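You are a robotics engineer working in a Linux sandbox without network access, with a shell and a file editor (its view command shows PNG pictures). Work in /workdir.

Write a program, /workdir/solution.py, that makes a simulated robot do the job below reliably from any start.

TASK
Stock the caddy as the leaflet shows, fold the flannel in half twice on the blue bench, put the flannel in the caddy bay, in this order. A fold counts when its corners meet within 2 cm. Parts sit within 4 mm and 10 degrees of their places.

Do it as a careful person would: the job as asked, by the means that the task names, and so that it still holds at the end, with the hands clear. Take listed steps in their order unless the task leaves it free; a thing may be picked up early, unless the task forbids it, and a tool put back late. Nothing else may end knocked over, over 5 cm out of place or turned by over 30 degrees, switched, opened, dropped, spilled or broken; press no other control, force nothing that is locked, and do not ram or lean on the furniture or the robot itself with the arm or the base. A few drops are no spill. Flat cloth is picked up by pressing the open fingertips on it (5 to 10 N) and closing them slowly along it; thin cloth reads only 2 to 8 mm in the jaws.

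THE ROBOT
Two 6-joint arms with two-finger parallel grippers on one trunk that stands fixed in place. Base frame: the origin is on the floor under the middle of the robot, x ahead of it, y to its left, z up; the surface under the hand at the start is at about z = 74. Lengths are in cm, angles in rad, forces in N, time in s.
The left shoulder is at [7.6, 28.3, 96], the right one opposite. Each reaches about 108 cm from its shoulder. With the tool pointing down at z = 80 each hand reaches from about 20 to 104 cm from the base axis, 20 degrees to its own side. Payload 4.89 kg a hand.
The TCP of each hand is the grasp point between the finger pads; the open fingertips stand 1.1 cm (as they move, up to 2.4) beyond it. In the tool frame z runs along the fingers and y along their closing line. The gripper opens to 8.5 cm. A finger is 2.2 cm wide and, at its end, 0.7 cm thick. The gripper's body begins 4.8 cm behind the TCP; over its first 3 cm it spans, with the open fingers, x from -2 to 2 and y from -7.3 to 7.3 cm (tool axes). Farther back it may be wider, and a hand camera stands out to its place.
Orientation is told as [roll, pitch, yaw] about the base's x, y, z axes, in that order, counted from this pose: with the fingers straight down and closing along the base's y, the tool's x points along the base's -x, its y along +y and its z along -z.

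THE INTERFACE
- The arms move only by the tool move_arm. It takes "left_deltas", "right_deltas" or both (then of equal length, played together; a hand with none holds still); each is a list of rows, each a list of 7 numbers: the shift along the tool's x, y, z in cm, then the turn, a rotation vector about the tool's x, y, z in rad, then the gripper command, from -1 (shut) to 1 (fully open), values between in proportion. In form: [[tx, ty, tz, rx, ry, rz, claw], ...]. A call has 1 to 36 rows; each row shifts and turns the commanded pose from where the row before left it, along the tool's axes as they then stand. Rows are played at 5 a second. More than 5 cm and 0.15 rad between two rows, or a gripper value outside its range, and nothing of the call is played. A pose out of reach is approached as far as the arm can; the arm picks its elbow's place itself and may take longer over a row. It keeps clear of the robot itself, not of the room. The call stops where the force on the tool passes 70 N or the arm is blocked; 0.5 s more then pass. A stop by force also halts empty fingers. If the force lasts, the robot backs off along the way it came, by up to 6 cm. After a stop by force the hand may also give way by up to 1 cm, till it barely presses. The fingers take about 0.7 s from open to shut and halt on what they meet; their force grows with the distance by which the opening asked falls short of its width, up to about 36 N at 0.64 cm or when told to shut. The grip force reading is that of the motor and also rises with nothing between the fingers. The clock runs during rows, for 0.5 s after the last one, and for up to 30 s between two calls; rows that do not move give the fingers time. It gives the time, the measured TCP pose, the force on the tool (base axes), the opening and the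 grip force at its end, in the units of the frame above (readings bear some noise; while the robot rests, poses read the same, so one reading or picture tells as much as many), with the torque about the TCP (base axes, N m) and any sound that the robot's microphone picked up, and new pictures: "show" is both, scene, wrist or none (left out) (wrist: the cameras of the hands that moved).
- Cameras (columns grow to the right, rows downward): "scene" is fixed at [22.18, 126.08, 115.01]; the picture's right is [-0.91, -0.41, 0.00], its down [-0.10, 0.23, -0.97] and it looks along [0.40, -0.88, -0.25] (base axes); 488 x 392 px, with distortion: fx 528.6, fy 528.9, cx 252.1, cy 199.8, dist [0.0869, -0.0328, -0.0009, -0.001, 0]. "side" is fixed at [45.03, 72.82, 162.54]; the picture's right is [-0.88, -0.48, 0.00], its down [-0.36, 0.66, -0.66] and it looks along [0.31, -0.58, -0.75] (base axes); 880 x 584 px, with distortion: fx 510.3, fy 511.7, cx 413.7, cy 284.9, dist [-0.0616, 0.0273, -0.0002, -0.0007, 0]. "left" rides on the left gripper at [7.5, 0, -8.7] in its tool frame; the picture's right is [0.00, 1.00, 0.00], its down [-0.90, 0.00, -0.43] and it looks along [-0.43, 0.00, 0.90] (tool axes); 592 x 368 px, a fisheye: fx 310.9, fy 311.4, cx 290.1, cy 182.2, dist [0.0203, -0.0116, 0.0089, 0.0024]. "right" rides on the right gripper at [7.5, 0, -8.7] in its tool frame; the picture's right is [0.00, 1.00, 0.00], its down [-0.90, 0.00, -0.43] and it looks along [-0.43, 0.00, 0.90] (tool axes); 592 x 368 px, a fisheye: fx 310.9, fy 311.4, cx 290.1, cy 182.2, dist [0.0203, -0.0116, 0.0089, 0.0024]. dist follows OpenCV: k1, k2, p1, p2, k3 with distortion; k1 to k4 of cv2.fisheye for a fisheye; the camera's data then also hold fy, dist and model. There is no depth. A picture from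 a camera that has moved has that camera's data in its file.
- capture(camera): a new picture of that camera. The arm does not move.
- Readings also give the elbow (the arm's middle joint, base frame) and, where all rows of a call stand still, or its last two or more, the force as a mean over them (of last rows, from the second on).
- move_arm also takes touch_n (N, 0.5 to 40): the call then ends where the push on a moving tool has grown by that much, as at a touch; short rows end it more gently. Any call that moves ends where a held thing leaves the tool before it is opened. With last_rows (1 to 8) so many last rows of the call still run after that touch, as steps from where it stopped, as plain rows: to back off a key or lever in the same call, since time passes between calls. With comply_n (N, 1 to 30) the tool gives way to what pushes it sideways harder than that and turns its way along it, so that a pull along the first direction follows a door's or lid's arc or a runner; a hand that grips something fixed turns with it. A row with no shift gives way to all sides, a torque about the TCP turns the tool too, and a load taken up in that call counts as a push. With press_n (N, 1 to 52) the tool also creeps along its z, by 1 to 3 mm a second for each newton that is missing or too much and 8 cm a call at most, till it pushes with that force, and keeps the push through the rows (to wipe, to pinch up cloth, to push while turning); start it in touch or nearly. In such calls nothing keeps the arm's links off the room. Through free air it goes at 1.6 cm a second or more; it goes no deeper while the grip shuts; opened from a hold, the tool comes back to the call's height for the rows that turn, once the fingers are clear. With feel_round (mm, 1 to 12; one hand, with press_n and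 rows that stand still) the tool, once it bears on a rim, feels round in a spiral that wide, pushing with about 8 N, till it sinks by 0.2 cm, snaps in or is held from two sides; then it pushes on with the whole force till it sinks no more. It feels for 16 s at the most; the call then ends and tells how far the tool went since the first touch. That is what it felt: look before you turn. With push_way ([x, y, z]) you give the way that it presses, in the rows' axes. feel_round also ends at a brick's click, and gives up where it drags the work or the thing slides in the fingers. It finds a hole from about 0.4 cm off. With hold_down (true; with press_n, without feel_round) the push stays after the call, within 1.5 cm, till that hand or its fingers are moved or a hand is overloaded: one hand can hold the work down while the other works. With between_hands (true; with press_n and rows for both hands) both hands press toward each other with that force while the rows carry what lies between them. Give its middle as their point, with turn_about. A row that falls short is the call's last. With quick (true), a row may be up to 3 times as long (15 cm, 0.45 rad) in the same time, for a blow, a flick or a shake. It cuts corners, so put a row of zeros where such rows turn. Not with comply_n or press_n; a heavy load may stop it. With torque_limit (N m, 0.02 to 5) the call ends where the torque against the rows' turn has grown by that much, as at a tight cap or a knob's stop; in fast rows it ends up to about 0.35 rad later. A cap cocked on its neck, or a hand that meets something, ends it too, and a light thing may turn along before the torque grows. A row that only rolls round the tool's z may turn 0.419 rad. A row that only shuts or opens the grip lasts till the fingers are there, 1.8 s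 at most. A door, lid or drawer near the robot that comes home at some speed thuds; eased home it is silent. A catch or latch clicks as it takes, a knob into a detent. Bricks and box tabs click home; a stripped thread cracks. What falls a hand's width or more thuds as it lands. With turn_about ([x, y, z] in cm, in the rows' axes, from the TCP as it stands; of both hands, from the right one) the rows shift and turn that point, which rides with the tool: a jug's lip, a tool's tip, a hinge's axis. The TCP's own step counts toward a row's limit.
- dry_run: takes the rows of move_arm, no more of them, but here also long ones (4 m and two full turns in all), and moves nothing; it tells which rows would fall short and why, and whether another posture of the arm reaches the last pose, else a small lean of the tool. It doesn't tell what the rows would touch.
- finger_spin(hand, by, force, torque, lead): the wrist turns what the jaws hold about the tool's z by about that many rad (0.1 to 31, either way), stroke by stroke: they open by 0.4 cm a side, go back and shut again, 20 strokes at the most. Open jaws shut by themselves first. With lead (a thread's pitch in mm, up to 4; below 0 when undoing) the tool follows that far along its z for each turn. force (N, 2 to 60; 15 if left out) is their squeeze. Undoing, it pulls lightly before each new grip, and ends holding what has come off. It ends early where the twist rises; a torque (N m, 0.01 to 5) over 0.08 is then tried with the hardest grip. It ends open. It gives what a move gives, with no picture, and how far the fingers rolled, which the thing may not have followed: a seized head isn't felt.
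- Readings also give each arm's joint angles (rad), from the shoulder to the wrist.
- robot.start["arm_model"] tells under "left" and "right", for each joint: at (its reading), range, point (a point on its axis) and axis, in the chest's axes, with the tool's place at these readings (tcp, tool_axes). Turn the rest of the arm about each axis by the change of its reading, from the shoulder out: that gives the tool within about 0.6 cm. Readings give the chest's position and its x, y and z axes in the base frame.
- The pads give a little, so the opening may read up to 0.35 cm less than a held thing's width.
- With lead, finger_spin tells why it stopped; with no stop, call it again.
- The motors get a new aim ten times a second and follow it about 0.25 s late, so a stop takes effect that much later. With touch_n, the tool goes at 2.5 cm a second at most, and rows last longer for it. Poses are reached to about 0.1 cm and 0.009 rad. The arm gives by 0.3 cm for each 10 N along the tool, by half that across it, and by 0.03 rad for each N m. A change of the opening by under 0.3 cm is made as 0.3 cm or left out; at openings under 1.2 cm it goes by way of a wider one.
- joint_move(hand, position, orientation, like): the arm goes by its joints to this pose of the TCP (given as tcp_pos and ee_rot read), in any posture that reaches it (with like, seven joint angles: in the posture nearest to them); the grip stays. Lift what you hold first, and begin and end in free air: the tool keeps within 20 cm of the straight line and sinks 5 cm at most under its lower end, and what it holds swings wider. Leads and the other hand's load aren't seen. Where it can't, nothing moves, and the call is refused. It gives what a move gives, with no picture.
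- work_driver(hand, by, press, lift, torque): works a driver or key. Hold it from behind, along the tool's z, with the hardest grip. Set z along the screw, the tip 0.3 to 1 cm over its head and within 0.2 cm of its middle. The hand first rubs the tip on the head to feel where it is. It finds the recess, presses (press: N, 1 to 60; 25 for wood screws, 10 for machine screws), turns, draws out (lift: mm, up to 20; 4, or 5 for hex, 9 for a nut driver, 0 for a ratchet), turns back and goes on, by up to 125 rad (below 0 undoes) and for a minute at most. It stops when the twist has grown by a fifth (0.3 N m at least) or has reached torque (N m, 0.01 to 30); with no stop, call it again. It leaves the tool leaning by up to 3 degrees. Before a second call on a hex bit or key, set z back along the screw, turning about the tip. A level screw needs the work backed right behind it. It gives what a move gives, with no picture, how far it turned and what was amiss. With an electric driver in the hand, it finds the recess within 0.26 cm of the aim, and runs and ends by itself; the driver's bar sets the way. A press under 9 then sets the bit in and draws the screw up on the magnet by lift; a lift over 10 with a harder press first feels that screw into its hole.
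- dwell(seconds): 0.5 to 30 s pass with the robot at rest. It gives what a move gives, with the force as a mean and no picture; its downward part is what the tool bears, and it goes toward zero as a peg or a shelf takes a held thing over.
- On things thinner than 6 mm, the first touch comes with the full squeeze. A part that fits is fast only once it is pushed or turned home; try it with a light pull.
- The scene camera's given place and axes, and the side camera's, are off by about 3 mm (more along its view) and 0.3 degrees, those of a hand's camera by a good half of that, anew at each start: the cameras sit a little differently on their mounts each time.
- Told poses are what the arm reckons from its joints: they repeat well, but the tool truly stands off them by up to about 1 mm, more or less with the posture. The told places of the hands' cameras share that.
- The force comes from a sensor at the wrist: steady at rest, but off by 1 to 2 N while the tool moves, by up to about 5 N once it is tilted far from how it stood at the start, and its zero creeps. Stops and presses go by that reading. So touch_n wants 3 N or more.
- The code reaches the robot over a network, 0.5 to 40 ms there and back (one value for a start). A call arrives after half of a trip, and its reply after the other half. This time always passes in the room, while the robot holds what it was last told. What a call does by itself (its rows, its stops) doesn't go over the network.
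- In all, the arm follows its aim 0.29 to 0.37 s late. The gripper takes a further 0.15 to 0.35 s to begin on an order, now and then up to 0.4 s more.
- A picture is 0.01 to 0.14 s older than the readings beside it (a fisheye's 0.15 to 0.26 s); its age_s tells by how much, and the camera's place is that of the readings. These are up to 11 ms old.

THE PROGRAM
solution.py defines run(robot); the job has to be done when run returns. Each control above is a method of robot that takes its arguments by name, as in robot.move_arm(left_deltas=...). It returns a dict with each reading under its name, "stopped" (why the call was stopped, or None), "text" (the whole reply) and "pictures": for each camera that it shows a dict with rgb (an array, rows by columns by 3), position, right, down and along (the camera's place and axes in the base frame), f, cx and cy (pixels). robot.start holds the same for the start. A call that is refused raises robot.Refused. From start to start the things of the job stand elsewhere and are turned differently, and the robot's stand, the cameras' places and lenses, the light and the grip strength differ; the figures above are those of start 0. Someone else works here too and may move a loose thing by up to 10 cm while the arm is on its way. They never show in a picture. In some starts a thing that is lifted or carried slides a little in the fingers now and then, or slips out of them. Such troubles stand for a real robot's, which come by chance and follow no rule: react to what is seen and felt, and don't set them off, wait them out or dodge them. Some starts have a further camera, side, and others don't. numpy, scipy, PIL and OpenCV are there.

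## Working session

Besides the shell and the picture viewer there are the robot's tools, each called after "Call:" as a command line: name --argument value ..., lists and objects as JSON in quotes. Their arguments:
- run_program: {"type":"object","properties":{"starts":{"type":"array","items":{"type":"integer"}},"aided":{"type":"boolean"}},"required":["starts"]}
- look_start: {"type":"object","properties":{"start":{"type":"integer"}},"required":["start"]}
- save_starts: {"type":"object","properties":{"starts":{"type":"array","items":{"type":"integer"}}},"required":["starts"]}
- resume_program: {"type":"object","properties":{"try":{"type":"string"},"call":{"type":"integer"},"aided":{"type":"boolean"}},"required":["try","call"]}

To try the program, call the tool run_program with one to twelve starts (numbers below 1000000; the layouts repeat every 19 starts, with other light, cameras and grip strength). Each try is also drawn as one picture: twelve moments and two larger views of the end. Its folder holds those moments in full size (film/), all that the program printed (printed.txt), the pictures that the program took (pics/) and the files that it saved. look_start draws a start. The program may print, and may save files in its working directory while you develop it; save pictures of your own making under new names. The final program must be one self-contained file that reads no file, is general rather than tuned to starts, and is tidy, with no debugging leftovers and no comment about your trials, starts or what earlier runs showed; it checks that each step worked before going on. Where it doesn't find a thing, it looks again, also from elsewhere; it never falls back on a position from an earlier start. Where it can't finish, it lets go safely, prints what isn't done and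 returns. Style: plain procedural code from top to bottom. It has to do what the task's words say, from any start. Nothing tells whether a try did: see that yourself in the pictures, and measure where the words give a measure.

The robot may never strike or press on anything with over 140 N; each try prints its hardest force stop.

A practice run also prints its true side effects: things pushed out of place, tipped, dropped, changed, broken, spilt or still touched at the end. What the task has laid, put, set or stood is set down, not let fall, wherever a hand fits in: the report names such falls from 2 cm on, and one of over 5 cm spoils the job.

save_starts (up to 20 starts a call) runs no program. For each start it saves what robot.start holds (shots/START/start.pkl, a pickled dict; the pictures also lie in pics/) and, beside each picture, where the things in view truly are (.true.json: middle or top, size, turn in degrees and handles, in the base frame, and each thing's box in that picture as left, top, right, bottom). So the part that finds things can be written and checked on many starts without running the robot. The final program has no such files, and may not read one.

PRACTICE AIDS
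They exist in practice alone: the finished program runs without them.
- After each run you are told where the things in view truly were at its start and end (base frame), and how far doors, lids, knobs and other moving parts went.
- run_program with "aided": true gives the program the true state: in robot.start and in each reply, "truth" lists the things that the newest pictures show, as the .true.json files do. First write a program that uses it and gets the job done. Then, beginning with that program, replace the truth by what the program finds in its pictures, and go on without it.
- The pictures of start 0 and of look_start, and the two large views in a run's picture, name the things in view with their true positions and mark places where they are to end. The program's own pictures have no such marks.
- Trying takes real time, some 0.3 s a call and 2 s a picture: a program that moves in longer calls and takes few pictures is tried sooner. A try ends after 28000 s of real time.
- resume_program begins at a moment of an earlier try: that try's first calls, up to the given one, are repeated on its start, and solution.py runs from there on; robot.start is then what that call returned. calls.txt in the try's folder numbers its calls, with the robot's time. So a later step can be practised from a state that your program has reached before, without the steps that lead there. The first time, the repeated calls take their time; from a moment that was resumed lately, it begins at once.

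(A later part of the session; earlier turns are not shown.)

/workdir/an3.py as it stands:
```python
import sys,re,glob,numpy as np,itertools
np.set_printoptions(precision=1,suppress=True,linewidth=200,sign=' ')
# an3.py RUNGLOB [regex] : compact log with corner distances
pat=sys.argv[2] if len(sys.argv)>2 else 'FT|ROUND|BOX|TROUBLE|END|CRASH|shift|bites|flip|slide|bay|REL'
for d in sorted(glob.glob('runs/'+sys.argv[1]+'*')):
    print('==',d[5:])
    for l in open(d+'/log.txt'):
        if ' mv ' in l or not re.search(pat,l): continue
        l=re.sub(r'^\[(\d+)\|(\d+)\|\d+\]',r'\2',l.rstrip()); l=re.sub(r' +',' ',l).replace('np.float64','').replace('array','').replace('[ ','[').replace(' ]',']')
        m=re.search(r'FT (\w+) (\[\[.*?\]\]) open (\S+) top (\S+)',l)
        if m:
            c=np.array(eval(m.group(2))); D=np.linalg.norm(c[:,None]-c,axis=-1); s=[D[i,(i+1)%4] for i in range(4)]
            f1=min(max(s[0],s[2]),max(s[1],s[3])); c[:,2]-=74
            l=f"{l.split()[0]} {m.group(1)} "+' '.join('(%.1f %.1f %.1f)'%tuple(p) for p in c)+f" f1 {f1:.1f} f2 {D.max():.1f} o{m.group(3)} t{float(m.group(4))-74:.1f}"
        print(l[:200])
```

```bash
cd /workdir; for s in 109 110 111 112 113 114 115 116; do echo == $s; python3 an3.py 053_start$s "FT (overview|bent|END|stroked|laid|inbay)|TROUBLE|GAVEUP|PLAN" | tail -22 | cut -c1-210; done
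```

```text
== 109
387 overview (91.7 -19.2 1.7) (63.0 -19.5 2.1) (62.3 13.1 0.8) (91.4 13.5 1.0) f1 29.1 f2 43.7 o0.98 t2.1
387 PLAN 0.0 [0.16 0.33 0.04 -0.16] [1. -0. 0. 1.]
387 PLAN 0.0 [-0.16 0.04 0.33 0.16] [1. -0. -0. -1.]
398 overview (86.1 -19.3 1.7) (57.0 -19.6 -0.7) (58.2 13.3 -2.0) (86.2 13.3 1.0) f1 29.2 f2 44.0 o0.94 t1.7
416 stroked (85.2 -19.8 0.1) (85.4 -19.8 0.2) (86.2 12.3 1.5) (84.5 13.6 0.4) f1 2.4 f2 33.4 o0.49 t1.8
421 overview (85.2 -19.8 0.1) (85.4 -19.8 0.2) (86.1 12.3 1.8) (84.5 13.6 0.6) f1 2.4 f2 33.4 o0.49 t1.9
440 overview (85.3 -19.8 0.1) (85.5 -19.8 0.3) (86.3 12.6 1.0) (84.5 13.7 0.1) f1 2.3 f2 33.5 o0.49 t1.7
451 overview (63.7 -10.8 0.1) (63.7 -10.7 0.3) (96.1 -10.6 0.9) (97.2 -8.7 0.1) f1 2.3 f2 33.6 o0.5 t1.6
462 overview (57.8 -10.3 -0.9) (57.7 -10.2 -0.8) (89.8 -10.5 0.9) (90.9 -8.7 0.1) f1 2.3 f2 33.2 o0.49 t1.6
480 stroked (89.3 -11.1 0.3) (90.9 -10.3 0.7) (89.2 -10.6 0.1) (90.3 -8.9 0.1) f1 2.0 f2 2.4 o0.27 t2.1
485 overview (89.3 -11.1 0.3) (90.9 -10.3 0.7) (89.2 -10.6 0.1) (90.3 -8.9 0.1) f1 2.0 f2 2.4 o0.27 t2.0
496 overview (89.4 -11.2 0.2) (90.9 -10.3 0.5) (89.3 -10.6 0.1) (90.4 -8.9 0.1) f1 2.0 f2 2.5 o0.27 t1.9
507 overview (62.8 -2.5 0.2) (62.5 -4.3 0.5) (63.3 -2.9 0.1) (64.0 -4.9 0.1) f1 2.1 f2 2.7 o0.27 t1.9
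518 overview (58.4 -2.1 0.2) (58.1 -3.9 0.5) (59.0 -2.5 0.0) (59.6 -4.5 0.1) f1 2.1 f2 2.7 o0.27 t2.0
526 bent (58.4 -2.0 0.0) (58.1 -3.8 0.1) (59.0 -2.5 0.0) (59.6 -4.5 0.1) f1 2.1 f2 2.8 o0.27 t2.0
533 bent (58.3 -2.0 0.0) (58.0 -3.7 0.0) (58.9 -2.5 0.0) (59.4 -4.5 0.1) f1 2.1 f2 2.7 o0.27 t2.1
536 overview (58.3 -2.0 0.0) (58.0 -3.7 0.0) (58.9 -2.5 0.0) (59.4 -4.5 0.1) f1 2.1 f2 2.7 o0.27 t2.1
547 overview (56.8 -2.2 0.1) (56.7 -3.9 0.0) (57.5 -2.6 0.0) (58.1 -4.7 -0.1) f1 2.2 f2 2.8 o0.27 t2.1
562 laid (80.0 -31.5 5.1) (78.9 -32.5 5.0) (80.1 -31.8 4.0) (78.9 -33.5 3.3) f1 2.2 f2 2.9 o0.25 t5.1
566 stroked (78.8 -29.7 1.1) (77.4 -30.6 1.1) (78.8 -30.3 0.8) (77.7 -32.2 0.6) f1 2.2 f2 2.8 o0.27 t2.6
570 inbay (78.8 -29.7 1.1) (77.4 -30.6 1.1) (78.8 -30.3 0.9) (77.7 -32.2 0.6) f1 2.2 f2 2.8 o0.27 t2.6
608 END (78.8 -29.7 1.1) (77.4 -30.6 1.1) (78.8 -30.3 0.9) (77.7 -32.2 0.6) f1 2.2 f2 2.8 o0.27 t2.6
== 110
347 PLAN 8.19 [1.11 0.2 0.78 0.47] [1. -0.01 0.01 1.]
347 PLAN 2.0 [0.47 0.78 0.2 1.11] [1. -0.01 -0.01 -1.]
358 overview (85.5 -12.8 0.4) (85.7 14.6 0.1) (52.9 16.5 -1.4) (52.5 -12.3 0.5) f1 28.9 f2 43.9 o0.97 t1.3
376 stroked (85.2 -12.9 0.1) (85.6 14.8 0.1) (85.2 16.4 0.9) (85.1 -12.7 0.3) f1 1.8 f2 29.3 o0.49 t1.3
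381 overview (85.2 -12.9 0.2) (85.6 14.8 0.1) (85.2 16.4 1.0) (85.1 -12.7 0.3) f1 1.9 f2 29.3 o0.49 t1.3
400 overview (85.4 -13.2 0.1) (85.7 15.2 0.1) (85.3 16.4 0.6) (85.7 -13.0 0.1) f1 1.4 f2 29.6 o0.5 t1.0
411 overview (88.8 9.0 0.1) (60.6 10.4 0.1) (59.2 9.9 0.6) (88.5 9.2 0.1) f1 1.6 f2 29.6 o0.51 t1.0
422 overview (82.1 9.5 0.1) (54.2 9.5 -1.2) (52.3 9.4 -0.6) (81.6 9.7 0.1) f1 2.0 f2 29.8 o0.49 t1.0
440 stroked (81.9 9.3 0.1) (79.8 9.8 1.7) (81.8 9.7 0.3) (81.4 9.6 0.1) f1 2.4 f2 2.7 o0.25 t2.7
445 overview (81.9 9.3 0.1) (79.8 9.8 1.7) (81.8 9.7 0.3) (81.4 9.6 0.1) f1 2.4 f2 2.7 o0.25 t2.7
456 overview (81.9 9.4 0.1) (80.1 10.2 1.5) (81.8 9.7 0.3) (81.4 9.6 0.1) f1 2.1 f2 2.4 o0.25 t2.7
467 overview (57.2 1.2 0.1) (57.9 -0.8 1.5) (57.0 0.9 0.3) (57.4 0.7 0.2) f1 2.3 f2 2.5 o0.27 t2.8
478 overview (53.3 1.2 0.0) (54.0 -0.9 1.5) (53.2 0.8 0.3) (53.5 0.6 0.1) f1 2.2 f2 2.7 o0.27 t2.8
489 overview (53.1 1.1 0.0) (53.8 -0.9 1.5) (53.0 0.7 0.3) (53.3 0.6 0.1) f1 2.2 f2 2.6 o0.27 t2.8
497 bent (53.2 1.1 -0.4) (53.2 -0.7 1.0) (52.8 0.8 -0.1) (53.2 0.6 -0.3) f1 1.9 f2 2.3 o0.26 t2.7
504 bent (53.3 1.1 -0.4) (53.2 -0.7 1.1) (52.7 0.8 -0.2) (53.2 0.6 -0.4) f1 2.0 f2 2.3 o0.27 t2.7
507 overview (53.3 1.1 -0.4) (53.2 -0.7 1.1) (52.7 0.8 -0.2) (53.2 0.6 -0.4) f1 2.0 f2 2.3 o0.27 t2.7
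518 overview (51.9 1.0 -0.8) (51.8 -0.8 0.9) (51.4 0.7 -0.5) (51.9 0.5 -0.8) f1 2.1 f2 2.5 o0.27 t2.7
533 laid (75.4 -26.8 4.6) (74.1 -28.3 5.0) (75.0 -27.0 5.4) (74.9 -27.3 4.8) f1 1.6 f2 2.0 o0.24 t5.4
537 stroked (73.7 -24.9 0.7) (72.6 -26.8 1.4) (73.1 -25.2 1.0) (73.3 -25.4 0.6) f1 1.7 f2 2.3 o0.25 t3.1
541 inbay (73.7 -24.9 0.8) (72.6 -26.9 1.6) (73.1 -25.2 1.1) (73.3 -25.4 0.7) f1 1.8 f2 2.4 o0.25 t3.1
564 END (73.7 -24.9 0.8) (72.6 -26.9 1.6) (73.1 -25.2 1.1) (73.3 -25.4 0.7) f1 1.8 f2 2.4 o0.25 t3.1
== 111
366 overview (93.8 -14.7 1.0) (93.0 13.2 2.0) (60.9 15.6 0.1) (61.4 -13.9 0.4) f1 29.5 f2 44.7 o0.94 t2.5
366 PLAN 0.02 [0.41 0.12 0.14 -0.79] [1. 0.01 -0.01 1.]
366 PLAN 0.01 [-0.79 0.14 0.12 0.41] [1. 0.01 0.01 -1.]
377 overview (85.5 -14.5 0.8) (85.2 13.8 0.2) (52.8 15.5 -1.7) (52.4 -13.8 -0.8) f1 29.3 f2 44.4 o0.98 t1.7
395 stroked (85.4 -14.6 0.7) (85.3 13.7 0.1) (85.9 14.7 1.9) (85.6 -14.1 0.8) f1 2.1 f2 29.3 o0.5 t1.9
400 overview (85.4 -14.6 0.7) (85.3 13.7 0.1) (85.7 14.7 2.0) (85.6 -14.1 0.8) f1 2.2 f2 29.3 o0.49 t2.0
419 overview (85.5 -14.6 0.5) (85.7 14.7 0.1) (86.0 15.0 0.7) (85.7 -14.2 0.6) f1 0.7 f2 29.6 o0.5 t1.0
430 overview (89.1 8.0 0.6) (59.9 8.9 0.1) (59.4 9.1 0.8) (88.5 8.2 0.7) f1 0.9 f2 29.7 o0.5 t1.0
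441 overview (82.1 8.3 0.6) (54.2 8.3 -1.5) (52.4 8.7 -0.5) (81.4 8.5 0.7) f1 2.1 f2 29.7 o0.5 t1.1
459 stroked (81.7 8.0 0.2) (80.1 7.2 1.7) (82.4 8.0 0.5) (81.1 8.1 0.3) f1 2.3 f2 2.7 o0.26 t2.7
464 overview (81.7 8.0 0.3) (79.9 7.1 1.9) (82.4 8.0 0.6) (81.1 8.1 0.4) f1 2.6 f2 3.0 o0.26 t2.7
475 overview (81.7 8.1 0.2) (81.5 8.6 1.6) (82.6 8.3 0.3) (81.1 8.2 0.3) f1 1.5 f2 1.7 o0.27 t2.5
486 overview (58.1 -1.1 0.2) (58.0 -1.7 1.6) (57.3 -0.7 0.2) (58.4 -1.6 0.3) f1 1.5 f2 1.9 o0.27 t2.5
497 overview (53.9 -1.3 0.2) (53.8 -1.9 1.6) (53.1 -0.9 0.2) (54.2 -1.8 0.3) f1 1.5 f2 1.9 o0.27 t2.5
505 bent (53.0 -1.3 0.1) (52.1 -1.8 1.4) (52.1 -0.9 0.1) (53.3 -1.8 0.2) f1 1.6 f2 1.7 o0.27 t2.4
512 bent (52.7 -1.2 -1.3) (50.6 -2.1 -1.1) (51.7 -0.6 -2.0) (52.7 -1.6 -1.1) f1 2.1 f2 2.3 o0.27 t2.3
515 overview (52.7 -1.2 -1.3) (50.6 -2.1 -1.1) (51.7 -0.6 -2.0) (52.7 -1.6 -1.1) f1 2.1 f2 2.3 o0.27 t2.3
526 overview (52.7 -1.3 -0.5) (50.8 -2.1 0.2) (51.5 -0.7 -1.0) (52.7 -1.6 -0.4) f1 2.0 f2 2.2 o0.27 t2.3
541 laid (76.0 -37.2 4.1) (75.0 -37.4 6.6) (75.9 -36.5 5.5) (75.8 -37.5 4.2) f1 1.7 f2 2.7 o0.25 t6.6
545 stroked (74.3 -35.6 0.6) (72.8 -35.4 1.8) (73.8 -34.5 0.7) (74.2 -35.9 0.7) f1 1.7 f2 1.9 o0.27 t3.0
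549 inbay (74.3 -35.6 0.6) (72.8 -35.4 1.8) (73.8 -34.5 0.7) (74.2 -35.9 0.7) f1 1.7 f2 1.9 o0.27 t3.0
567 END (74.3 -35.6 0.6) (72.8 -35.4 1.8) (73.8 -34.5 0.7) (74.2 -35.9 0.7) f1 1.7 f2 1.9 o0.27 t3.0
== 112
372 overview (57.2 16.1 0.1) (56.0 -13.0 0.1) (89.3 -14.4 0.1) (89.9 14.7 0.5) f1 29.1 f2 44.3 o0.99 t1.1
372 PLAN 0.78 [0.69 0.11 0.26 0.61] [1. -0.04 0.04 1.]
372 PLAN 0.68 [0.61 0.26 0.11 0.69] [1. -0.04 -0.04 -1.]
383 overview (52.9 15.3 -1.4) (53.0 -13.7 -1.7) (85.2 -14.2 0.1) (85.5 14.9 0.4) f1 29.1 f2 43.8 o0.96 t0.9
401 stroked (85.7 15.2 0.6) (85.6 -13.4 1.4) (85.0 -14.4 0.1) (85.6 15.0 0.2) f1 1.7 f2 29.6 o0.5 t1.4
406 overview (85.7 15.2 0.6) (85.6 -13.4 1.4) (85.0 -14.4 0.1) (85.6 15.0 0.2) f1 1.7 f2 29.6 o0.5 t1.4
425 overview (85.7 15.3 0.6) (85.7 -13.7 0.9) (85.2 -14.4 0.1) (85.6 15.0 0.1) f1 1.2 f2 29.7 o0.5 t1.0
436 overview (59.2 9.2 0.6) (88.1 8.4 0.9) (88.8 7.9 0.1) (59.5 9.2 0.1) f1 1.2 f2 29.6 o0.51 t1.0
447 overview (52.3 9.1 -0.2) (81.3 8.9 0.9) (82.0 8.4 0.1) (52.7 9.1 -0.5) f1 1.2 f2 29.7 o0.5 t1.0
465 stroked (82.2 8.7 0.2) (81.3 8.7 0.2) (81.8 8.3 0.1) (81.3 8.9 1.1) f1 1.3 f2 1.3 o0.25 t3.0
470 overview (82.2 8.7 0.2) (81.3 8.7 0.2) (81.8 8.3 0.1) (81.3 8.9 1.0) f1 1.2 f2 1.2 o0.25 t3.0
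481 overview (82.4 9.0 0.1) (81.4 8.8 0.2) (81.9 8.4 0.1) (81.8 9.6 1.0) f1 1.2 f2 1.5 o0.27 t2.8
492 overview (57.2 -0.3 0.1) (58.1 -0.8 0.2) (58.0 -0.2 0.1) (57.2 -1.2 1.0) f1 1.3 f2 1.6 o0.27 t2.8
503 overview (52.8 -0.5 0.1) (53.7 -1.1 0.2) (53.6 -0.4 0.1) (52.8 -1.4 1.0) f1 1.3 f2 1.6 o0.27 t2.8
511 bent (52.9 -0.7 -0.1) (53.7 -1.2 0.0) (53.8 -0.5 0.0) (52.5 -1.5 0.5) f1 1.1 f2 1.7 o0.27 t2.7
518 bent (52.9 -0.8 -0.3) (53.6 -1.2 0.0) (53.8 -0.5 0.0) (52.3 -1.6 0.4) f1 1.2 f2 1.9 o0.26 t2.7
521 overview (52.9 -0.8 -0.3) (53.6 -1.2 0.0) (53.8 -0.5 0.0) (52.3 -1.6 0.4) f1 1.2 f2 1.9 o0.26 t2.7
532 overview (51.8 -0.8 -1.0) (52.4 -1.2 -0.5) (52.7 -0.5 -0.9) (51.0 -1.6 -0.2) f1 1.4 f2 2.1 o0.27 t2.6
547 laid (75.8 -26.0 5.6) (75.9 -26.5 4.6) (76.3 -26.2 4.4) (75.1 -26.5 6.0) f1 0.9 f2 2.0 o0.24 t6.0
551 stroked (74.0 -24.1 0.8) (74.2 -24.8 0.7) (74.5 -24.3 0.6) (73.5 -24.5 1.2) f1 0.8 f2 1.2 o0.26 t3.6
555 inbay (74.0 -24.1 0.8) (74.2 -24.8 0.7) (74.5 -24.3 0.6) (73.5 -24.5 1.2) f1 0.8 f2 1.2 o0.26 t3.6
574 END (74.0 -24.1 0.8) (74.2 -24.8 0.7) (74.5 -24.3 0.6) (73.5 -24.5 1.2) f1 0.8 f2 1.2 o0.26 t3.6
== 113
411 PLAN 0.0 [-0.08 0.16 0.34 0.12] [1. 0.07 -0.07 1.]
411 PLAN 0.0 [0.12 0.34 0.16 -0.08] [1. 0.07 0.07 -1.]
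422 overview (81.4 -13.6 0.7) (52.8 -12.6 -1.2) (52.5 19.8 -1.3) (81.3 19.1 2.0) f1 29.0 f2 44.2 o0.97 t2.0
440 stroked (81.4 -13.6 0.7) (80.9 -13.4 0.9) (82.3 19.3 0.1) (81.6 19.7 0.1) f1 0.8 f2 33.3 o0.51 t1.7
445 overview (81.4 -13.6 0.8) (80.7 -13.3 1.4) (82.3 19.3 0.1) (81.6 19.7 0.1) f1 1.0 f2 33.3 o0.51 t1.8
464 overview (84.4 -16.2 0.8) (83.6 -16.5 1.4) (83.3 16.4 0.1) (82.3 17.0 0.1) f1 1.2 f2 33.6 o0.52 t1.8
475 overview (59.7 -8.1 0.6) (59.4 -7.1 1.3) (92.2 -7.6 0.1) (92.9 -6.5 0.1) f1 1.3 f2 33.5 o0.52 t1.8
486 overview (52.7 -7.7 0.9) (52.4 -7.0 0.9) (85.4 -7.9 0.1) (86.2 -6.8 0.1) f1 1.4 f2 33.8 o0.5 t1.6
504 stroked (85.0 -8.5 0.3) (86.3 -7.6 0.8) (85.3 -7.9 0.1) (86.0 -7.0 0.1) f1 1.7 f2 1.8 o0.27 t2.1
509 overview (85.0 -8.4 0.3) (86.3 -7.6 0.8) (85.3 -7.9 0.1) (86.0 -7.0 0.1) f1 1.6 f2 1.7 o0.27 t2.3
520 overview (85.0 -8.6 0.3) (86.3 -7.7 0.7) (85.3 -7.9 0.1) (86.0 -7.1 0.1) f1 1.6 f2 1.8 o0.27 t2.3
531 overview (58.1 0.2 0.3) (58.0 -1.4 0.8) (58.4 -0.5 0.1) (58.6 -1.6 0.1) f1 1.7 f2 1.9 o0.27 t2.3
542 overview (53.6 0.6 0.3) (53.5 -1.0 0.8) (53.9 -0.1 0.1) (54.2 -1.2 0.1) f1 1.7 f2 1.9 o0.27 t2.3
553 overview (53.4 0.6 0.3) (53.3 -1.0 0.8) (53.7 -0.1 0.1) (53.9 -1.1 0.1) f1 1.7 f2 1.8 o0.28 t2.3
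561 bent (53.3 0.7 0.0) (52.9 -0.9 -0.1) (53.8 -0.1 0.0) (54.0 -1.1 0.0) f1 1.7 f2 1.9 o0.27 t2.3
568 bent (53.3 0.6 -0.5) (53.0 -0.8 -0.3) (53.8 -0.1 -0.1) (54.0 -1.1 -0.1) f1 1.4 f2 1.9 o0.27 t2.4
571 overview (53.3 0.6 -0.5) (53.0 -0.8 -0.3) (53.8 -0.1 -0.1) (54.0 -1.1 -0.1) f1 1.4 f2 1.9 o0.27 t2.4
582 overview (52.0 0.5 -0.8) (51.8 -0.9 -1.0) (52.5 -0.2 -0.6) (52.7 -1.1 -0.5) f1 1.4 f2 1.8 o0.27 t2.3
597 laid (75.7 -26.0 5.6) (74.5 -27.1 5.4) (75.2 -26.9 4.5) (74.8 -27.5 4.1) f1 1.6 f2 2.3 o0.25 t5.6
601 stroked (74.1 -24.2 2.5) (72.7 -25.3 1.1) (73.5 -25.3 0.6) (73.0 -25.8 0.6) f1 2.3 f2 2.7 o0.27 t2.8
605 inbay (73.8 -24.2 0.6) (72.7 -25.2 1.0) (73.4 -25.3 0.6) (73.0 -25.8 0.6) f1 1.5 f2 1.8 o0.27 t2.8
628 END (73.8 -24.2 0.6) (72.7 -25.2 1.0) (73.4 -25.3 0.6) (73.0 -25.8 0.6) f1 1.5 f2 1.8 o0.27 t2.8
== 114
325 overview (96.4 -16.3 0.8) (67.8 -18.6 1.0) (64.9 14.3 0.5) (94.0 16.6 1.0) f1 29.2 f2 43.9 o0.99 t1.3
325 PLAN 0.12 [0.19 0.12 0.66 0.23] [1. 0.08 -0.08 1.]
325 PLAN 0.1 [0.23 0.66 0.12 0.19] [1. 0.08 0.08 -1.]
336 overview (86.3 -17.4 0.8) (57.4 -17.3 -0.6) (58.1 15.7 -1.7) (86.4 15.6 1.0) f1 28.9 f2 43.9 o0.96 t1.3
354 stroked (86.1 -17.3 0.5) (87.0 -17.0 0.1) (87.1 15.7 1.2) (85.9 16.1 0.1) f1 1.7 f2 33.4 o0.5 t1.8
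359 overview (86.1 -17.3 0.5) (87.0 -17.0 0.1) (86.9 15.6 1.5) (85.9 16.1 0.1) f1 1.8 f2 33.4 o0.5 t1.8
378 overview (86.1 -17.3 0.4) (87.1 -17.2 0.1) (87.2 15.8 1.1) (86.0 16.1 0.1) f1 1.6 f2 33.4 o0.51 t1.7
389 overview (96.7 4.5 0.5) (96.7 5.4 0.1) (63.6 6.3 1.0) (63.3 5.1 0.1) f1 1.5 f2 33.4 o0.5 t1.7
400 overview (90.5 4.6 0.5) (90.4 5.5 0.1) (57.3 5.9 1.0) (57.5 4.9 -1.1) f1 2.3 f2 33.2 o0.49 t1.6
418 stroked (90.0 4.2 0.1) (90.0 5.0 0.1) (90.4 5.7 0.3) (89.9 4.7 0.9) f1 0.9 f2 1.6 o0.27 t2.2
423 overview (90.0 4.2 0.1) (90.0 5.0 0.1) (90.4 5.7 0.3) (89.8 4.8 1.1) f1 1.2 f2 1.6 o0.27 t2.2
434 overview (90.0 4.2 0.1) (89.9 5.1 0.1) (90.4 5.7 0.2) (90.1 5.4 0.6) f1 0.9 f2 1.6 o0.27 t2.2
445 overview (63.6 -0.5 0.1) (63.0 -1.1 0.1) (62.2 -1.3 0.3) (62.6 -1.5 0.5) f1 0.8 f2 1.6 o0.27 t2.0
456 overview (59.3 -0.4 0.1) (58.8 -1.0 -0.1) (57.9 -1.2 0.3) (58.3 -1.5 0.6) f1 0.8 f2 1.6 o0.27 t2.0
464 bent (56.8 -0.2 -1.6) (56.6 -0.8 -2.1) (55.3 -1.2 -2.6) (55.0 -2.9 2.6) f1 5.3 f2 5.5 o0.25 t8.1
471 bent (57.5 -0.2 -3.1) (57.7 -0.9 -3.6) (56.9 -1.3 -4.8) (56.6 -4.4 -4.3) f1 3.2 f2 4.5 o0.26 t2.7
474 overview (57.5 -0.2 -3.1) (57.7 -0.9 -3.6) (56.9 -1.3 -4.8) (56.6 -4.4 -4.3) f1 3.2 f2 4.5 o0.26 t2.7
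485 overview (57.4 -0.3 -0.5) (57.0 -1.0 -0.9) (55.5 -1.4 -0.9) (56.3 -4.0 -1.2) f1 2.7 f2 3.9 o0.27 t2.7
500 laid (81.7 -37.4 4.1) (80.9 -37.9 4.7) (80.1 -37.6 6.0) (77.9 -39.1 5.3) f1 2.8 f2 4.3 o0.25 t6.0
504 stroked (79.8 -35.8 0.6) (79.1 -35.8 0.6) (78.0 -35.4 0.7) (76.6 -37.6 1.0) f1 2.6 f2 3.7 o0.27 t2.7
508 inbay (79.8 -35.8 0.6) (79.1 -35.8 0.6) (78.0 -35.4 0.7) (76.6 -37.6 1.0) f1 2.6 f2 3.7 o0.27 t2.7
530 END (79.8 -35.8 0.6) (79.1 -35.8 0.6) (78.0 -35.4 0.7) (76.6 -37.6 1.0) f1 2.6 f2 3.7 o0.27 t2.7
== 115
648 overview (60.0 16.8 0.6) (89.1 16.6 1.3) (88.9 -16.1 1.5) (61.9 -15.5 1.9) f1 29.1 f2 43.8 o0.97 t1.9
648 PLAN 6.38 [0.11 0.18 1.37 0.44] [1. 0.01 -0.01 1.]
648 PLAN 6.08 [0.44 1.37 0.18 0.11] [1. 0.01 0.01 -1.]
659 overview (53.1 16.7 -2.3) (80.9 16.7 1.3) (80.8 -16.1 1.5) (53.0 -15.3 1.3) f1 28.0 f2 43.1 o0.96 t1.5
677 stroked (81.1 16.2 1.7) (80.8 17.0 0.4) (81.5 -16.2 0.7) (81.3 -14.9 0.3) f1 1.6 f2 33.2 o0.5 t1.7
682 overview (80.8 16.2 2.1) (80.8 16.9 0.8) (81.4 -16.1 0.9) (81.3 -14.9 0.5) f1 1.5 f2 33.0 o0.5 t2.1
701 overview (81.6 16.6 0.9) (80.8 16.9 0.3) (82.0 -16.5 0.4) (81.0 -15.4 0.4) f1 1.5 f2 33.4 o0.52 t1.5
712 overview (58.6 7.5 0.9) (58.3 6.8 0.2) (91.5 7.1 0.5) (90.4 6.1 0.4) f1 1.5 f2 33.2 o0.49 t1.4
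723 overview (52.5 7.7 0.0) (52.5 7.0 -1.1) (85.4 7.1 0.5) (84.3 6.2 0.4) f1 1.4 f2 32.9 o0.5 t1.3
741 stroked (85.3 7.2 0.9) (84.8 6.7 1.0) (85.1 7.0 0.1) (83.9 5.9 0.2) f1 1.6 f2 2.0 o0.26 t1.6
746 overview (85.2 7.2 1.2) (84.8 6.7 1.3) (85.1 7.0 0.3) (83.9 5.9 0.3) f1 1.6 f2 2.0 o0.26 t1.8
757 overview (85.5 7.6 0.7) (85.2 7.3 0.9) (85.3 7.3 0.2) (84.1 6.1 0.3) f1 1.7 f2 2.1 o0.25 t1.5
768 overview (57.1 0.7 0.8) (57.5 0.6 1.0) (57.5 0.8 0.2) (59.2 0.7 0.3) f1 1.7 f2 2.2 o0.27 t1.5
779 overview (52.8 0.6 0.8) (53.2 0.5 1.0) (53.1 0.7 0.2) (54.8 0.6 0.3) f1 1.7 f2 2.1 o0.27 t1.5
787 bent (50.4 0.6 -1.3) (50.5 0.2 -1.3) (51.4 0.7 -2.3) (52.7 0.6 -1.2) f1 1.7 f2 2.3 o0.27 t2.0
794 bent (51.2 0.6 -3.0) (51.3 0.0 -2.8) (52.6 0.8 -3.4) (53.4 0.7 -1.8) f1 1.8 f2 2.5 o0.26 t1.9
797 overview (51.2 0.6 -3.0) (51.4 0.0 -2.9) (52.6 0.8 -3.4) (53.4 0.7 -1.8) f1 1.8 f2 2.5 o0.26 t1.9
808 overview (50.6 0.7 -0.9) (51.0 0.1 -0.7) (51.4 0.8 -1.7) (53.2 0.7 -0.7) f1 2.1 f2 2.6 o0.27 t2.0
823 laid (75.3 -32.4 6.0) (75.1 -32.9 6.1) (75.8 -32.7 4.8) (76.1 -33.3 3.6) f1 1.4 f2 2.7 o0.24 t6.1
827 stroked (73.1 -30.7 1.3) (73.0 -31.4 1.4) (73.4 -30.8 0.8) (74.9 -32.2 0.7) f1 2.1 f2 2.4 o0.25 t3.1
831 inbay (73.1 -30.7 1.5) (73.0 -31.4 1.4) (73.4 -30.8 0.8) (74.9 -32.2 0.7) f1 2.1 f2 2.5 o0.25 t3.1
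850 END (73.1 -30.7 1.5) (73.0 -31.4 1.4) (73.4 -30.8 0.8) (74.9 -32.2 0.7) f1 2.1 f2 2.5 o0.25 t3.1
== 116
337 overview (92.1 15.1 0.5) (63.0 14.8 0.1) (62.9 -18.7 0.1) (92.4 -17.9 0.1) f1 29.5 f2 44.7 o1.0 t1.1
337 PLAN 0.33 [0.44 0.38 0.03 0.66] [1. 0.01 -0.01 1.]
337 PLAN 0.51 [0.66 0.03 0.38 0.44] [1. 0.01 0.01 -1.]
348 overview (81.7 14.8 0.5) (54.1 14.6 -1.5) (53.1 -18.6 -1.9) (81.6 -18.2 0.1) f1 28.6 f2 44.0 o0.97 t1.2
366 stroked (81.9 14.8 0.1) (80.8 14.6 1.6) (81.3 -18.5 1.5) (81.6 -18.3 0.1) f1 1.9 f2 33.3 o0.53 t1.6
371 overview (81.9 14.8 0.1) (80.8 14.6 1.6) (81.3 -18.5 1.5) (81.6 -18.3 0.1) f1 1.9 f2 33.3 o0.53 t1.6
390 overview (81.9 14.9 0.1) (81.3 14.8 1.3) (81.5 -18.6 1.0) (81.6 -18.3 0.1) f1 1.3 f2 33.5 o0.53 t1.3
401 overview (91.8 -9.2 0.1) (91.7 -8.5 1.3) (58.4 -9.3 1.0) (58.8 -9.5 0.1) f1 1.4 f2 33.4 o0.5 t1.3
412 overview (85.4 -9.2 0.1) (85.3 -8.6 1.3) (51.9 -9.0 -0.2) (52.9 -9.0 -1.5) f1 1.6 f2 33.5 o0.49 t1.3
430 stroked (85.2 -9.3 0.1) (85.2 -9.0 0.7) (85.8 -9.1 0.9) (84.8 -9.0 1.8) f1 1.3 f2 1.8 o0.25 t1.8
435 overview (85.2 -9.3 0.1) (85.2 -9.0 0.7) (85.8 -9.1 0.9) (84.8 -9.0 1.8) f1 1.3 f2 1.8 o0.26 t2.0
446 overview (85.2 -9.3 0.1) (85.3 -9.1 0.2) (86.7 -10.4 0.1) (85.9 -11.0 1.1) f1 1.4 f2 2.2 o0.27 t2.0
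457 overview (59.1 -3.2 0.1) (59.2 -3.4 0.2) (57.4 -3.5 0.2) (57.4 -2.6 1.1) f1 1.3 f2 2.2 o0.28 t2.1
468 overview (54.8 -2.9 0.1) (55.0 -3.0 0.2) (53.1 -3.2 0.2) (53.1 -2.2 1.0) f1 1.3 f2 2.2 o0.28 t2.0
476 bent (54.8 -2.8 0.1) (54.9 -3.0 0.2) (53.0 -3.0 -0.2) (53.0 -2.2 0.3) f1 0.9 f2 2.1 o0.28 t2.0
483 bent (54.7 -2.8 0.1) (54.8 -3.0 0.2) (53.0 -3.0 -0.3) (52.9 -2.2 0.0) f1 0.9 f2 2.1 o0.28 t2.0
486 overview (54.7 -2.8 0.1) (54.8 -3.0 0.2) (53.0 -3.0 -0.3) (52.9 -2.2 0.0) f1 0.9 f2 2.1 o0.28 t2.0
497 overview (53.0 -2.5 -0.1) (53.1 -2.6 0.0) (51.2 -2.6 -0.5) (51.2 -1.8 -0.3) f1 0.8 f2 2.1 o0.28 t2.0
512 laid (75.6 -37.5 3.3) (75.5 -37.5 3.6) (74.9 -36.8 5.4) (75.3 -36.3 5.6) f1 0.7 f2 2.6 o0.26 t5.6
516 stroked (74.1 -36.1 0.6) (74.2 -36.3 0.8) (73.1 -34.7 0.6) (73.9 -34.4 0.8) f1 0.9 f2 2.0 o0.27 t2.5
520 inbay (74.1 -36.1 0.6) (74.2 -36.3 0.8) (73.1 -34.7 0.6) (73.9 -34.4 0.8) f1 0.9 f2 2.0 o0.27 t2.5
538 END (74.1 -36.1 0.6) (74.2 -36.3 0.8) (73.1 -34.7 0.6) (73.9 -34.4 0.8) f1 0.9 f2 2.0 o0.27 t2.5
```

```bash
cd /workdir; cat an3.py; grep -v "   mv\|   look" runs/053_start109/log.txt | sed -n '/ROUND 0/,$p' | cut -c1-230 | head -90
```

```text
import sys,re,glob,numpy as np,itertools
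np.set_printoptions(precision=1,suppress=True,linewidth=200,sign=' ')
# an3.py RUNGLOB [regex] : compact log with corner distances
pat=sys.argv[2] if len(sys.argv)>2 else 'FT|ROUND|BOX|TROUBLE|END|CRASH|shift|bites|flip|slide|bay|REL'
for d in sorted(glob.glob('runs/'+sys.argv[1]+'*')):
    print('==',d[5:])
    for l in open(d+'/log.txt'):
        if ' mv ' in l or not re.search(pat,l): continue
        l=re.sub(r'^\[(\d+)\|(\d+)\|\d+\]',r'\2',l.rstrip()); l=re.sub(r' +',' ',l).replace('np.float64','').replace('array','').replace('[ ','[').replace(' ]',']')
        m=re.search(r'FT (\w+) (\[\[.*?\]\]) open (\S+) top (\S+)',l)
        if m:
            c=np.array(eval(m.group(2))); D=np.linalg.norm(c[:,None]-c,axis=-1); s=[D[i,(i+1)%4] for i in range(4)]
            f1=min(max(s[0],s[2]),max(s[1],s[3])); c[:,2]-=74
            l=f"{l.split()[0]} {m.group(1)} "+' '.join('(%.1f %.1f %.1f)'%tuple(p) for p in c)+f" f1 {f1:.1f} f2 {D.max():.1f} o{m.group(3)} t{float(m.group(4))-74:.1f}"
        print(l[:200])
[423|284|416] ROUND 0 folds 0 share 0.24 stale 0
[423|284|416] BOX 0 [86.82 15.4  -0.35 14.34 17.54] ragged 2.33 [ 0.4   2.92 -0.65 -0.07] False
[423|284|416] SPREAD None
[430|287|422] edge shift left -0.11 0.18
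[442|290|448] PINCH left [89.67 22.41] 3.6 h 0.4 w 0.16 6.3 ypl [-0.52 -0.01 -0.03]
[442|290|449] place [74. 19.] angle -1.54 room 7.4 inside 6.7 strain 0.12 11
[452|293|473] FT hang [[79.9, -21.6, 100.6], [78.7, -27.0, 92.0], [77.9, -25.9, 87.9], [77.1, -20.9, 94.6]] open 0.12 top 115.9 sides [ 6.7 10.2  4.3  8.4] [13.6  6.8]
[461|296|496] KITE 26.8 [77.92 -7.37] {'right': (array([72.21, -3.38]), array([0.72, 0.7 ]))}
[461|296|496] FT kite [[78.1, 7.8, 74.1], [75.7, -4.7, 75.1], [77.9, -7.6, 74.1], [75.5, 2.1, 74.1]] open 0.31 top 76.7 sides [ 6.3 12.8  3.8 10. ] [15.4  6.9]
[472|302|509] edge shift right -0.1 -0.06
[484|305|537] PINCH right [72.95 -2.7 ] 3.6 h 0.17 w 0.32 5.2 ypl [-0.8   0.02  0.03]
[484|305|538] place [ 74. -19.] angle 1.54 room 7.9 inside 6.7 strain 0.12 11
[492|307|559] FT hang [[80.8, 20.0, 89.2], [77.2, 24.1, 117.6], [75.3, 21.7, 116.8], [78.5, 18.6, 88.0]] open 0.12 top 117.6 sides [ 2.9 28.9  3.2 29.1] [28.2 30.1]
[501|310|583] KITE 29.7 [70.1  10.43] {'left': (array([66.56,  3.13]), array([ 0.97, -0.22]))}
[501|310|583] FT kite [[80.0, 3.1, 74.3], [77.1, -19.4, 77.1], [78.2, -21.1, 74.8], [82.4, 1.5, 74.4]] open 0.37 top 77.4 sides [ 2.9 22.9  3.1 23. ] [24.3 21.7]
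[512|316|594] edge shift left -0.2 -0.17
[525|319|622] PINCH left [67.47  2.88] 3.6 h 0.03 w 0.43 5.1 ypl [ 1.35  0.03 -0.01]
[525|319|623] place [74. 19.] angle -1.54 room 7.4 inside 6.7 strain 0.12 11
[533|321|649] FT hang [[80.6, -23.6, 105.9], [77.6, -29.9, 91.2], [77.3, -28.9, 88.0], [81.5, -24.8, 99.1]] open 0.11 top 117.5 sides [ 7.  16.3  3.4 12.6] [19.  10.2]
[542|324|675] KITE 25.6 [70.82 -6.34] {'right': (array([65.39, -0.55]), array([0.72, 0.69]))}
[542|324|675] FT kite [[78.6, 9.4, 75.7], [69.3, -4.7, 74.5], [70.8, -6.6, 74.1], [78.9, 4.0, 76.1]] open 0.35 top 78.9 sides [ 5.4 16.9  2.5 13.5] [17.9 13.1]
[545|326|684] edge shift right -0.42 -0.32
[558|329|723] PINCH right [65.97 -0.03] 3.6 h 0.14 w 0.4 10.4 ypl [-0.8   0.02  0.02]
[558|329|724] place [88.  0.] angle 3.14 room 6.0 inside 2.7 strain 0.00 2
[565|331|747] FT hang [[61.3, 11.2, 92.7], [61.6, -10.0, 103.7], [53.2, -4.1, 80.4], [62.3, 12.6, 85.8]] open 0.23 top 104.8 sides [ 7.1 23.9 25.5 19.8] [21.2 28.8]
[577|338|773] FT overview [[81.1, 14.0, 74.1], [91.2, -8.0, 75.7], [62.9, 0.0, 74.5], [74.9, 14.4, 74.4]] open 0.59 top 77.1 sides [ 6.2 24.3 29.4 18.7] [23.  27.7]
[577|338|773] KEEP round 338
[577|338|773] ROUND 1 folds 0 share 0.61 stale 0
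[577|338|773] BOX 0 [80.56  4.87 -0.46 26.13 24.5 ] ragged 3.24 [1.26 0.35 4.05 1.07] False
[577|338|773] edge [array([66.24, -1.68]), array([ 84.94, -10.6 ])] 20.7 False 1.4 0.4
[577|338|773] edge [array([64.79,  3.74]), array([74.47, 18.6 ])] 17.7 False 1.4 0.2
[577|338|773] edge [array([72.92, 16.53]), array([63.58,  1.67])] 17.5 False 0.3 0.2
[577|338|773] edge [array([87.68, 14.88]), array([76.94, 19.25])] 11.6 False -0.1 inf
[577|338|773] SPREAD (np.float64(20.7), False, array([4.]))
[583|340|778] edge shift left -0.21 -0.19
[583|341|779] edge shift right -0.04 0.21
[599|345|808] PINCH left [66.8  -0.92] 3.6 h -0.03 w 0.29 7.9 ypl [-0.52  0.02  0.03]
[599|345|808] PINCH right [85.43 -9.47] 3.6 h 0.09 w 0.23 10.5 ypl [2.75 0.02 0.03]
[599|345|808] place [91.53  0.99] over edge
[607|347|827] FT hang [[52.6, -16.5, 82.3], [54.6, -10.1, 106.8], [52.9, 15.0, 109.0], [52.2, 14.0, 82.1]] open 0.12 top 111.5 sides [30.5 25.4 25.3 26.9] [41.3 34.6]
[614|348|844] TURNED near True
[614|349|844] FT laid [[64.9, -18.0, 74.1], [90.3, -12.6, 74.1], [90.2, 14.5, 75.0], [65.1, 15.1, 74.4]] open 0.9 top 77.6 sides [33.1 26.  27.1 25.1] [41.2 37.4]
[614|349|844] REL laid left [91.51 11.22 75.11] 0.29
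[614|349|844] REL laid right [91.43 -9.14 75.19] 0.23
[619|352|855] FT swept [[68.0, -19.0, 74.1], [92.2, -13.2, 74.2], [96.3, 15.0, 74.2], [66.8, 14.1, 74.4]] open 0.98 top 75.2 sides [33.1 24.9 28.5 29.5] [44.2 37.3]
[619|352|855] REL swept left [97.55 11.11 74.99] 3.01
[619|352|855] REL swept right [97.45 -9.26 74.92] 3.04
[626|357|862] FT overview [[68.0, -19.0, 74.1], [92.2, -13.2, 74.1], [96.2, 15.0, 74.4], [66.8, 14.1, 74.4]] open 0.98 top 75.2 sides [33.1 24.9 28.5 29.4] [44.2 37.3]
[626|357|862] KEEP round 357
[626|357|862] ROUND 2 folds 0 share 1.0 stale 0
[626|357|862] BOX 0 [82.09 -1.65  0.04 29.61 32.87] ragged 0.37 [0.26 0.24 0.43 3.33] False
[626|357|862] edge [array([66.88, 10.11]), array([ 67.98, -14.58])] 24.7 True 0.9 0.0
[626|357|862] edge [array([ 67.98, -14.58]), array([66.88, 10.11])] 24.7 True 0.9 0.0
[626|357|862] edge [array([70.81, 14.31]), array([92.72, 15.3 ])] 21.9 True 1.0 0.9
[626|357|862] edge [array([92.72, 15.3 ]), array([70.81, 14.31])] 21.9 True 1.0 0.9
[626|357|863] edge [array([96.79, 11.34]), array([97.48, -9.88])] 21.2 False 1.0 1.8
[626|357|863] edge [array([ 72.36, -18.5 ]), array([ 91.14, -17.71])] 18.8 False 0.9 1.1
[626|357|863] SPREAD (np.float64(24.7), np.True_, array([4., 4.]))
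[630|359|866] edge shift left -0.03 0.08
[630|360|867] edge shift right -0.11 -0.01
[647|364|902] PINCH left [67.99 10.16] 3.6 h -0.02 w 0.29 10.1 ypl [-1.52  0.04 -0.  ]
[647|364|902] PINCH right [ 68.99 -14.44] 3.6 h 0.02 w 0.29 10.8 ypl [1.66 0.04 0.01]
[647|364|902] place [91.52 -0.21] over edge
[654|366|922] FT hang [[53.4, -16.5, 109.7], [51.7, -10.2, 82.6], [53.1, 16.6, 82.1], [52.7, 15.4, 109.2]] open 0.11 top 110.2 sides [31.9 27.9 26.8 27.1] [43.1 36.9]
[661|367|939] TURNED near True
[661|368|940] FT laid [[90.3, -15.0, 77.1], [69.0, -13.1, 76.3], [65.1, 16.1, 74.7], [90.5, 15.3, 75.1]] open 0.89 top 77.1 sides [30.4 21.4 29.5 25.4] [40.1 35.6]
[661|368|940] REL laid left [91.69 12.15 75.17] 0.23
[661|368|940] REL laid right [ 91.51 -12.39  75.27] 0.2
[666|371|950] FT swept [[93.8, -15.5, 76.5], [69.4, -13.3, 76.3], [65.2, 16.1, 74.7], [94.3, 16.0, 75.0]] open 0.96 top 76.5 sides [31.5 24.5 29.7 29.1] [42.7 38.5]
[666|371|950] REL swept left [97.66 12.14 74.89] 2.95
[666|371|950] REL swept right [ 97.48 -12.44  74.75] 3.04
[673|376|957] FT overview [[93.8, -15.5, 76.5], [69.4, -13.3, 76.3], [65.2, 16.1, 74.7], [94.3, 16.0, 75.0]] open 0.96 top 76.5 sides [31.5 24.5 29.7 29.1] [42.7 38.5]
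[673|376|957] KEEP round 376
[673|376|957] ROUND 3 folds 0 share 0.99 stale 0
[673|376|957] BOX 0 [80.13 -0.02  0.   29.53 32.54] ragged 0.36 [0.36 2.9  0.23 0.19] False
[682|379|965] IRON right [ 65.53 -16.6 ] 2.9 0.16
[686|381|973] FT ironing [[92.4, -18.3, 75.9], [63.5, -19.5, 75.6], [63.0, 13.8, 74.8], [92.1, 14.2, 75.0]] open 0.99 top 75.9 sides [32.5 28.9 33.3 29.1] [43.5 44.2]
[689|384|978] FT ironed [[91.7, -19.2, 75.7], [63.1, -19.3, 76.3], [62.3, 13.1, 74.8], [91.4, 13.5, 75.0]] open 0.98 top 76.3 sides [32.7 28.6 32.4 29.1] [43.7 43.3]
[692|387|984] FT overview [[91.7, -19.2, 75.7], [63.0, -19.5, 76.1], [62.3, 13.1, 74.8], [91.4, 13.5, 75.0]] open 0.98 top 76.1 sides [32.7 28.7 32.6 29.1] [43.7 43.6]
[692|387|984] KEEP round 387
[692|387|984] ROUND 4 folds 0 share 1.02 stale 0
[692|387|984] BOX 0 [77.32 -3.09 -0.   29.48 33.16] ragged 0.19 [ 0.33  0.04  0.16 -0.16] False
[692|387|984] PLAN 0.0 [ 0.16  0.33  0.04 -0.16] [ 1. -0.  0.  1.]
[692|387|984] PLAN 0.0 [-0.16  0.04  0.33  0.16] [ 1. -0. -0. -1.]
[692|387|984] slide -3.66 [77.32 -3.09 -0.   29.48 33.16] [71.74 -3.08 -0.01]
[701|391|994] FT pressed [[91.7, -19.2, 75.7], [63.0, -19.5, 76.1], [62.3, 13.1, 74.8], [91.4, 13.5, 75.0]] open 0.98 top 76.1 sides [32.7 28.7 32.6 29.1] [43.7 43.6]
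[703|393|998] FT slid [[86.1, -19.3, 75.7], [57.0, -19.6, 73.8], [58.2, 13.3, 72.0], [86.2, 13.3, 75.0]] open 0.95 top 75.7 sides [32.6 29.2 33.  28.2] [43.1 44. ]
[708|398|1005] FT overview [[86.1, -19.3, 75.7], [57.0, -19.6, 73.3], [58.2, 13.3, 72.0], [86.2, 13.3, 75.0]] open 0.94 top 75.7 sides [32.6 29.2 32.9 28.2] [43.1 44. ]
[708|398|1005] KEEP round 398
[708|398|1005] ROUND 5 folds 0 share 0.98 stale 0
```

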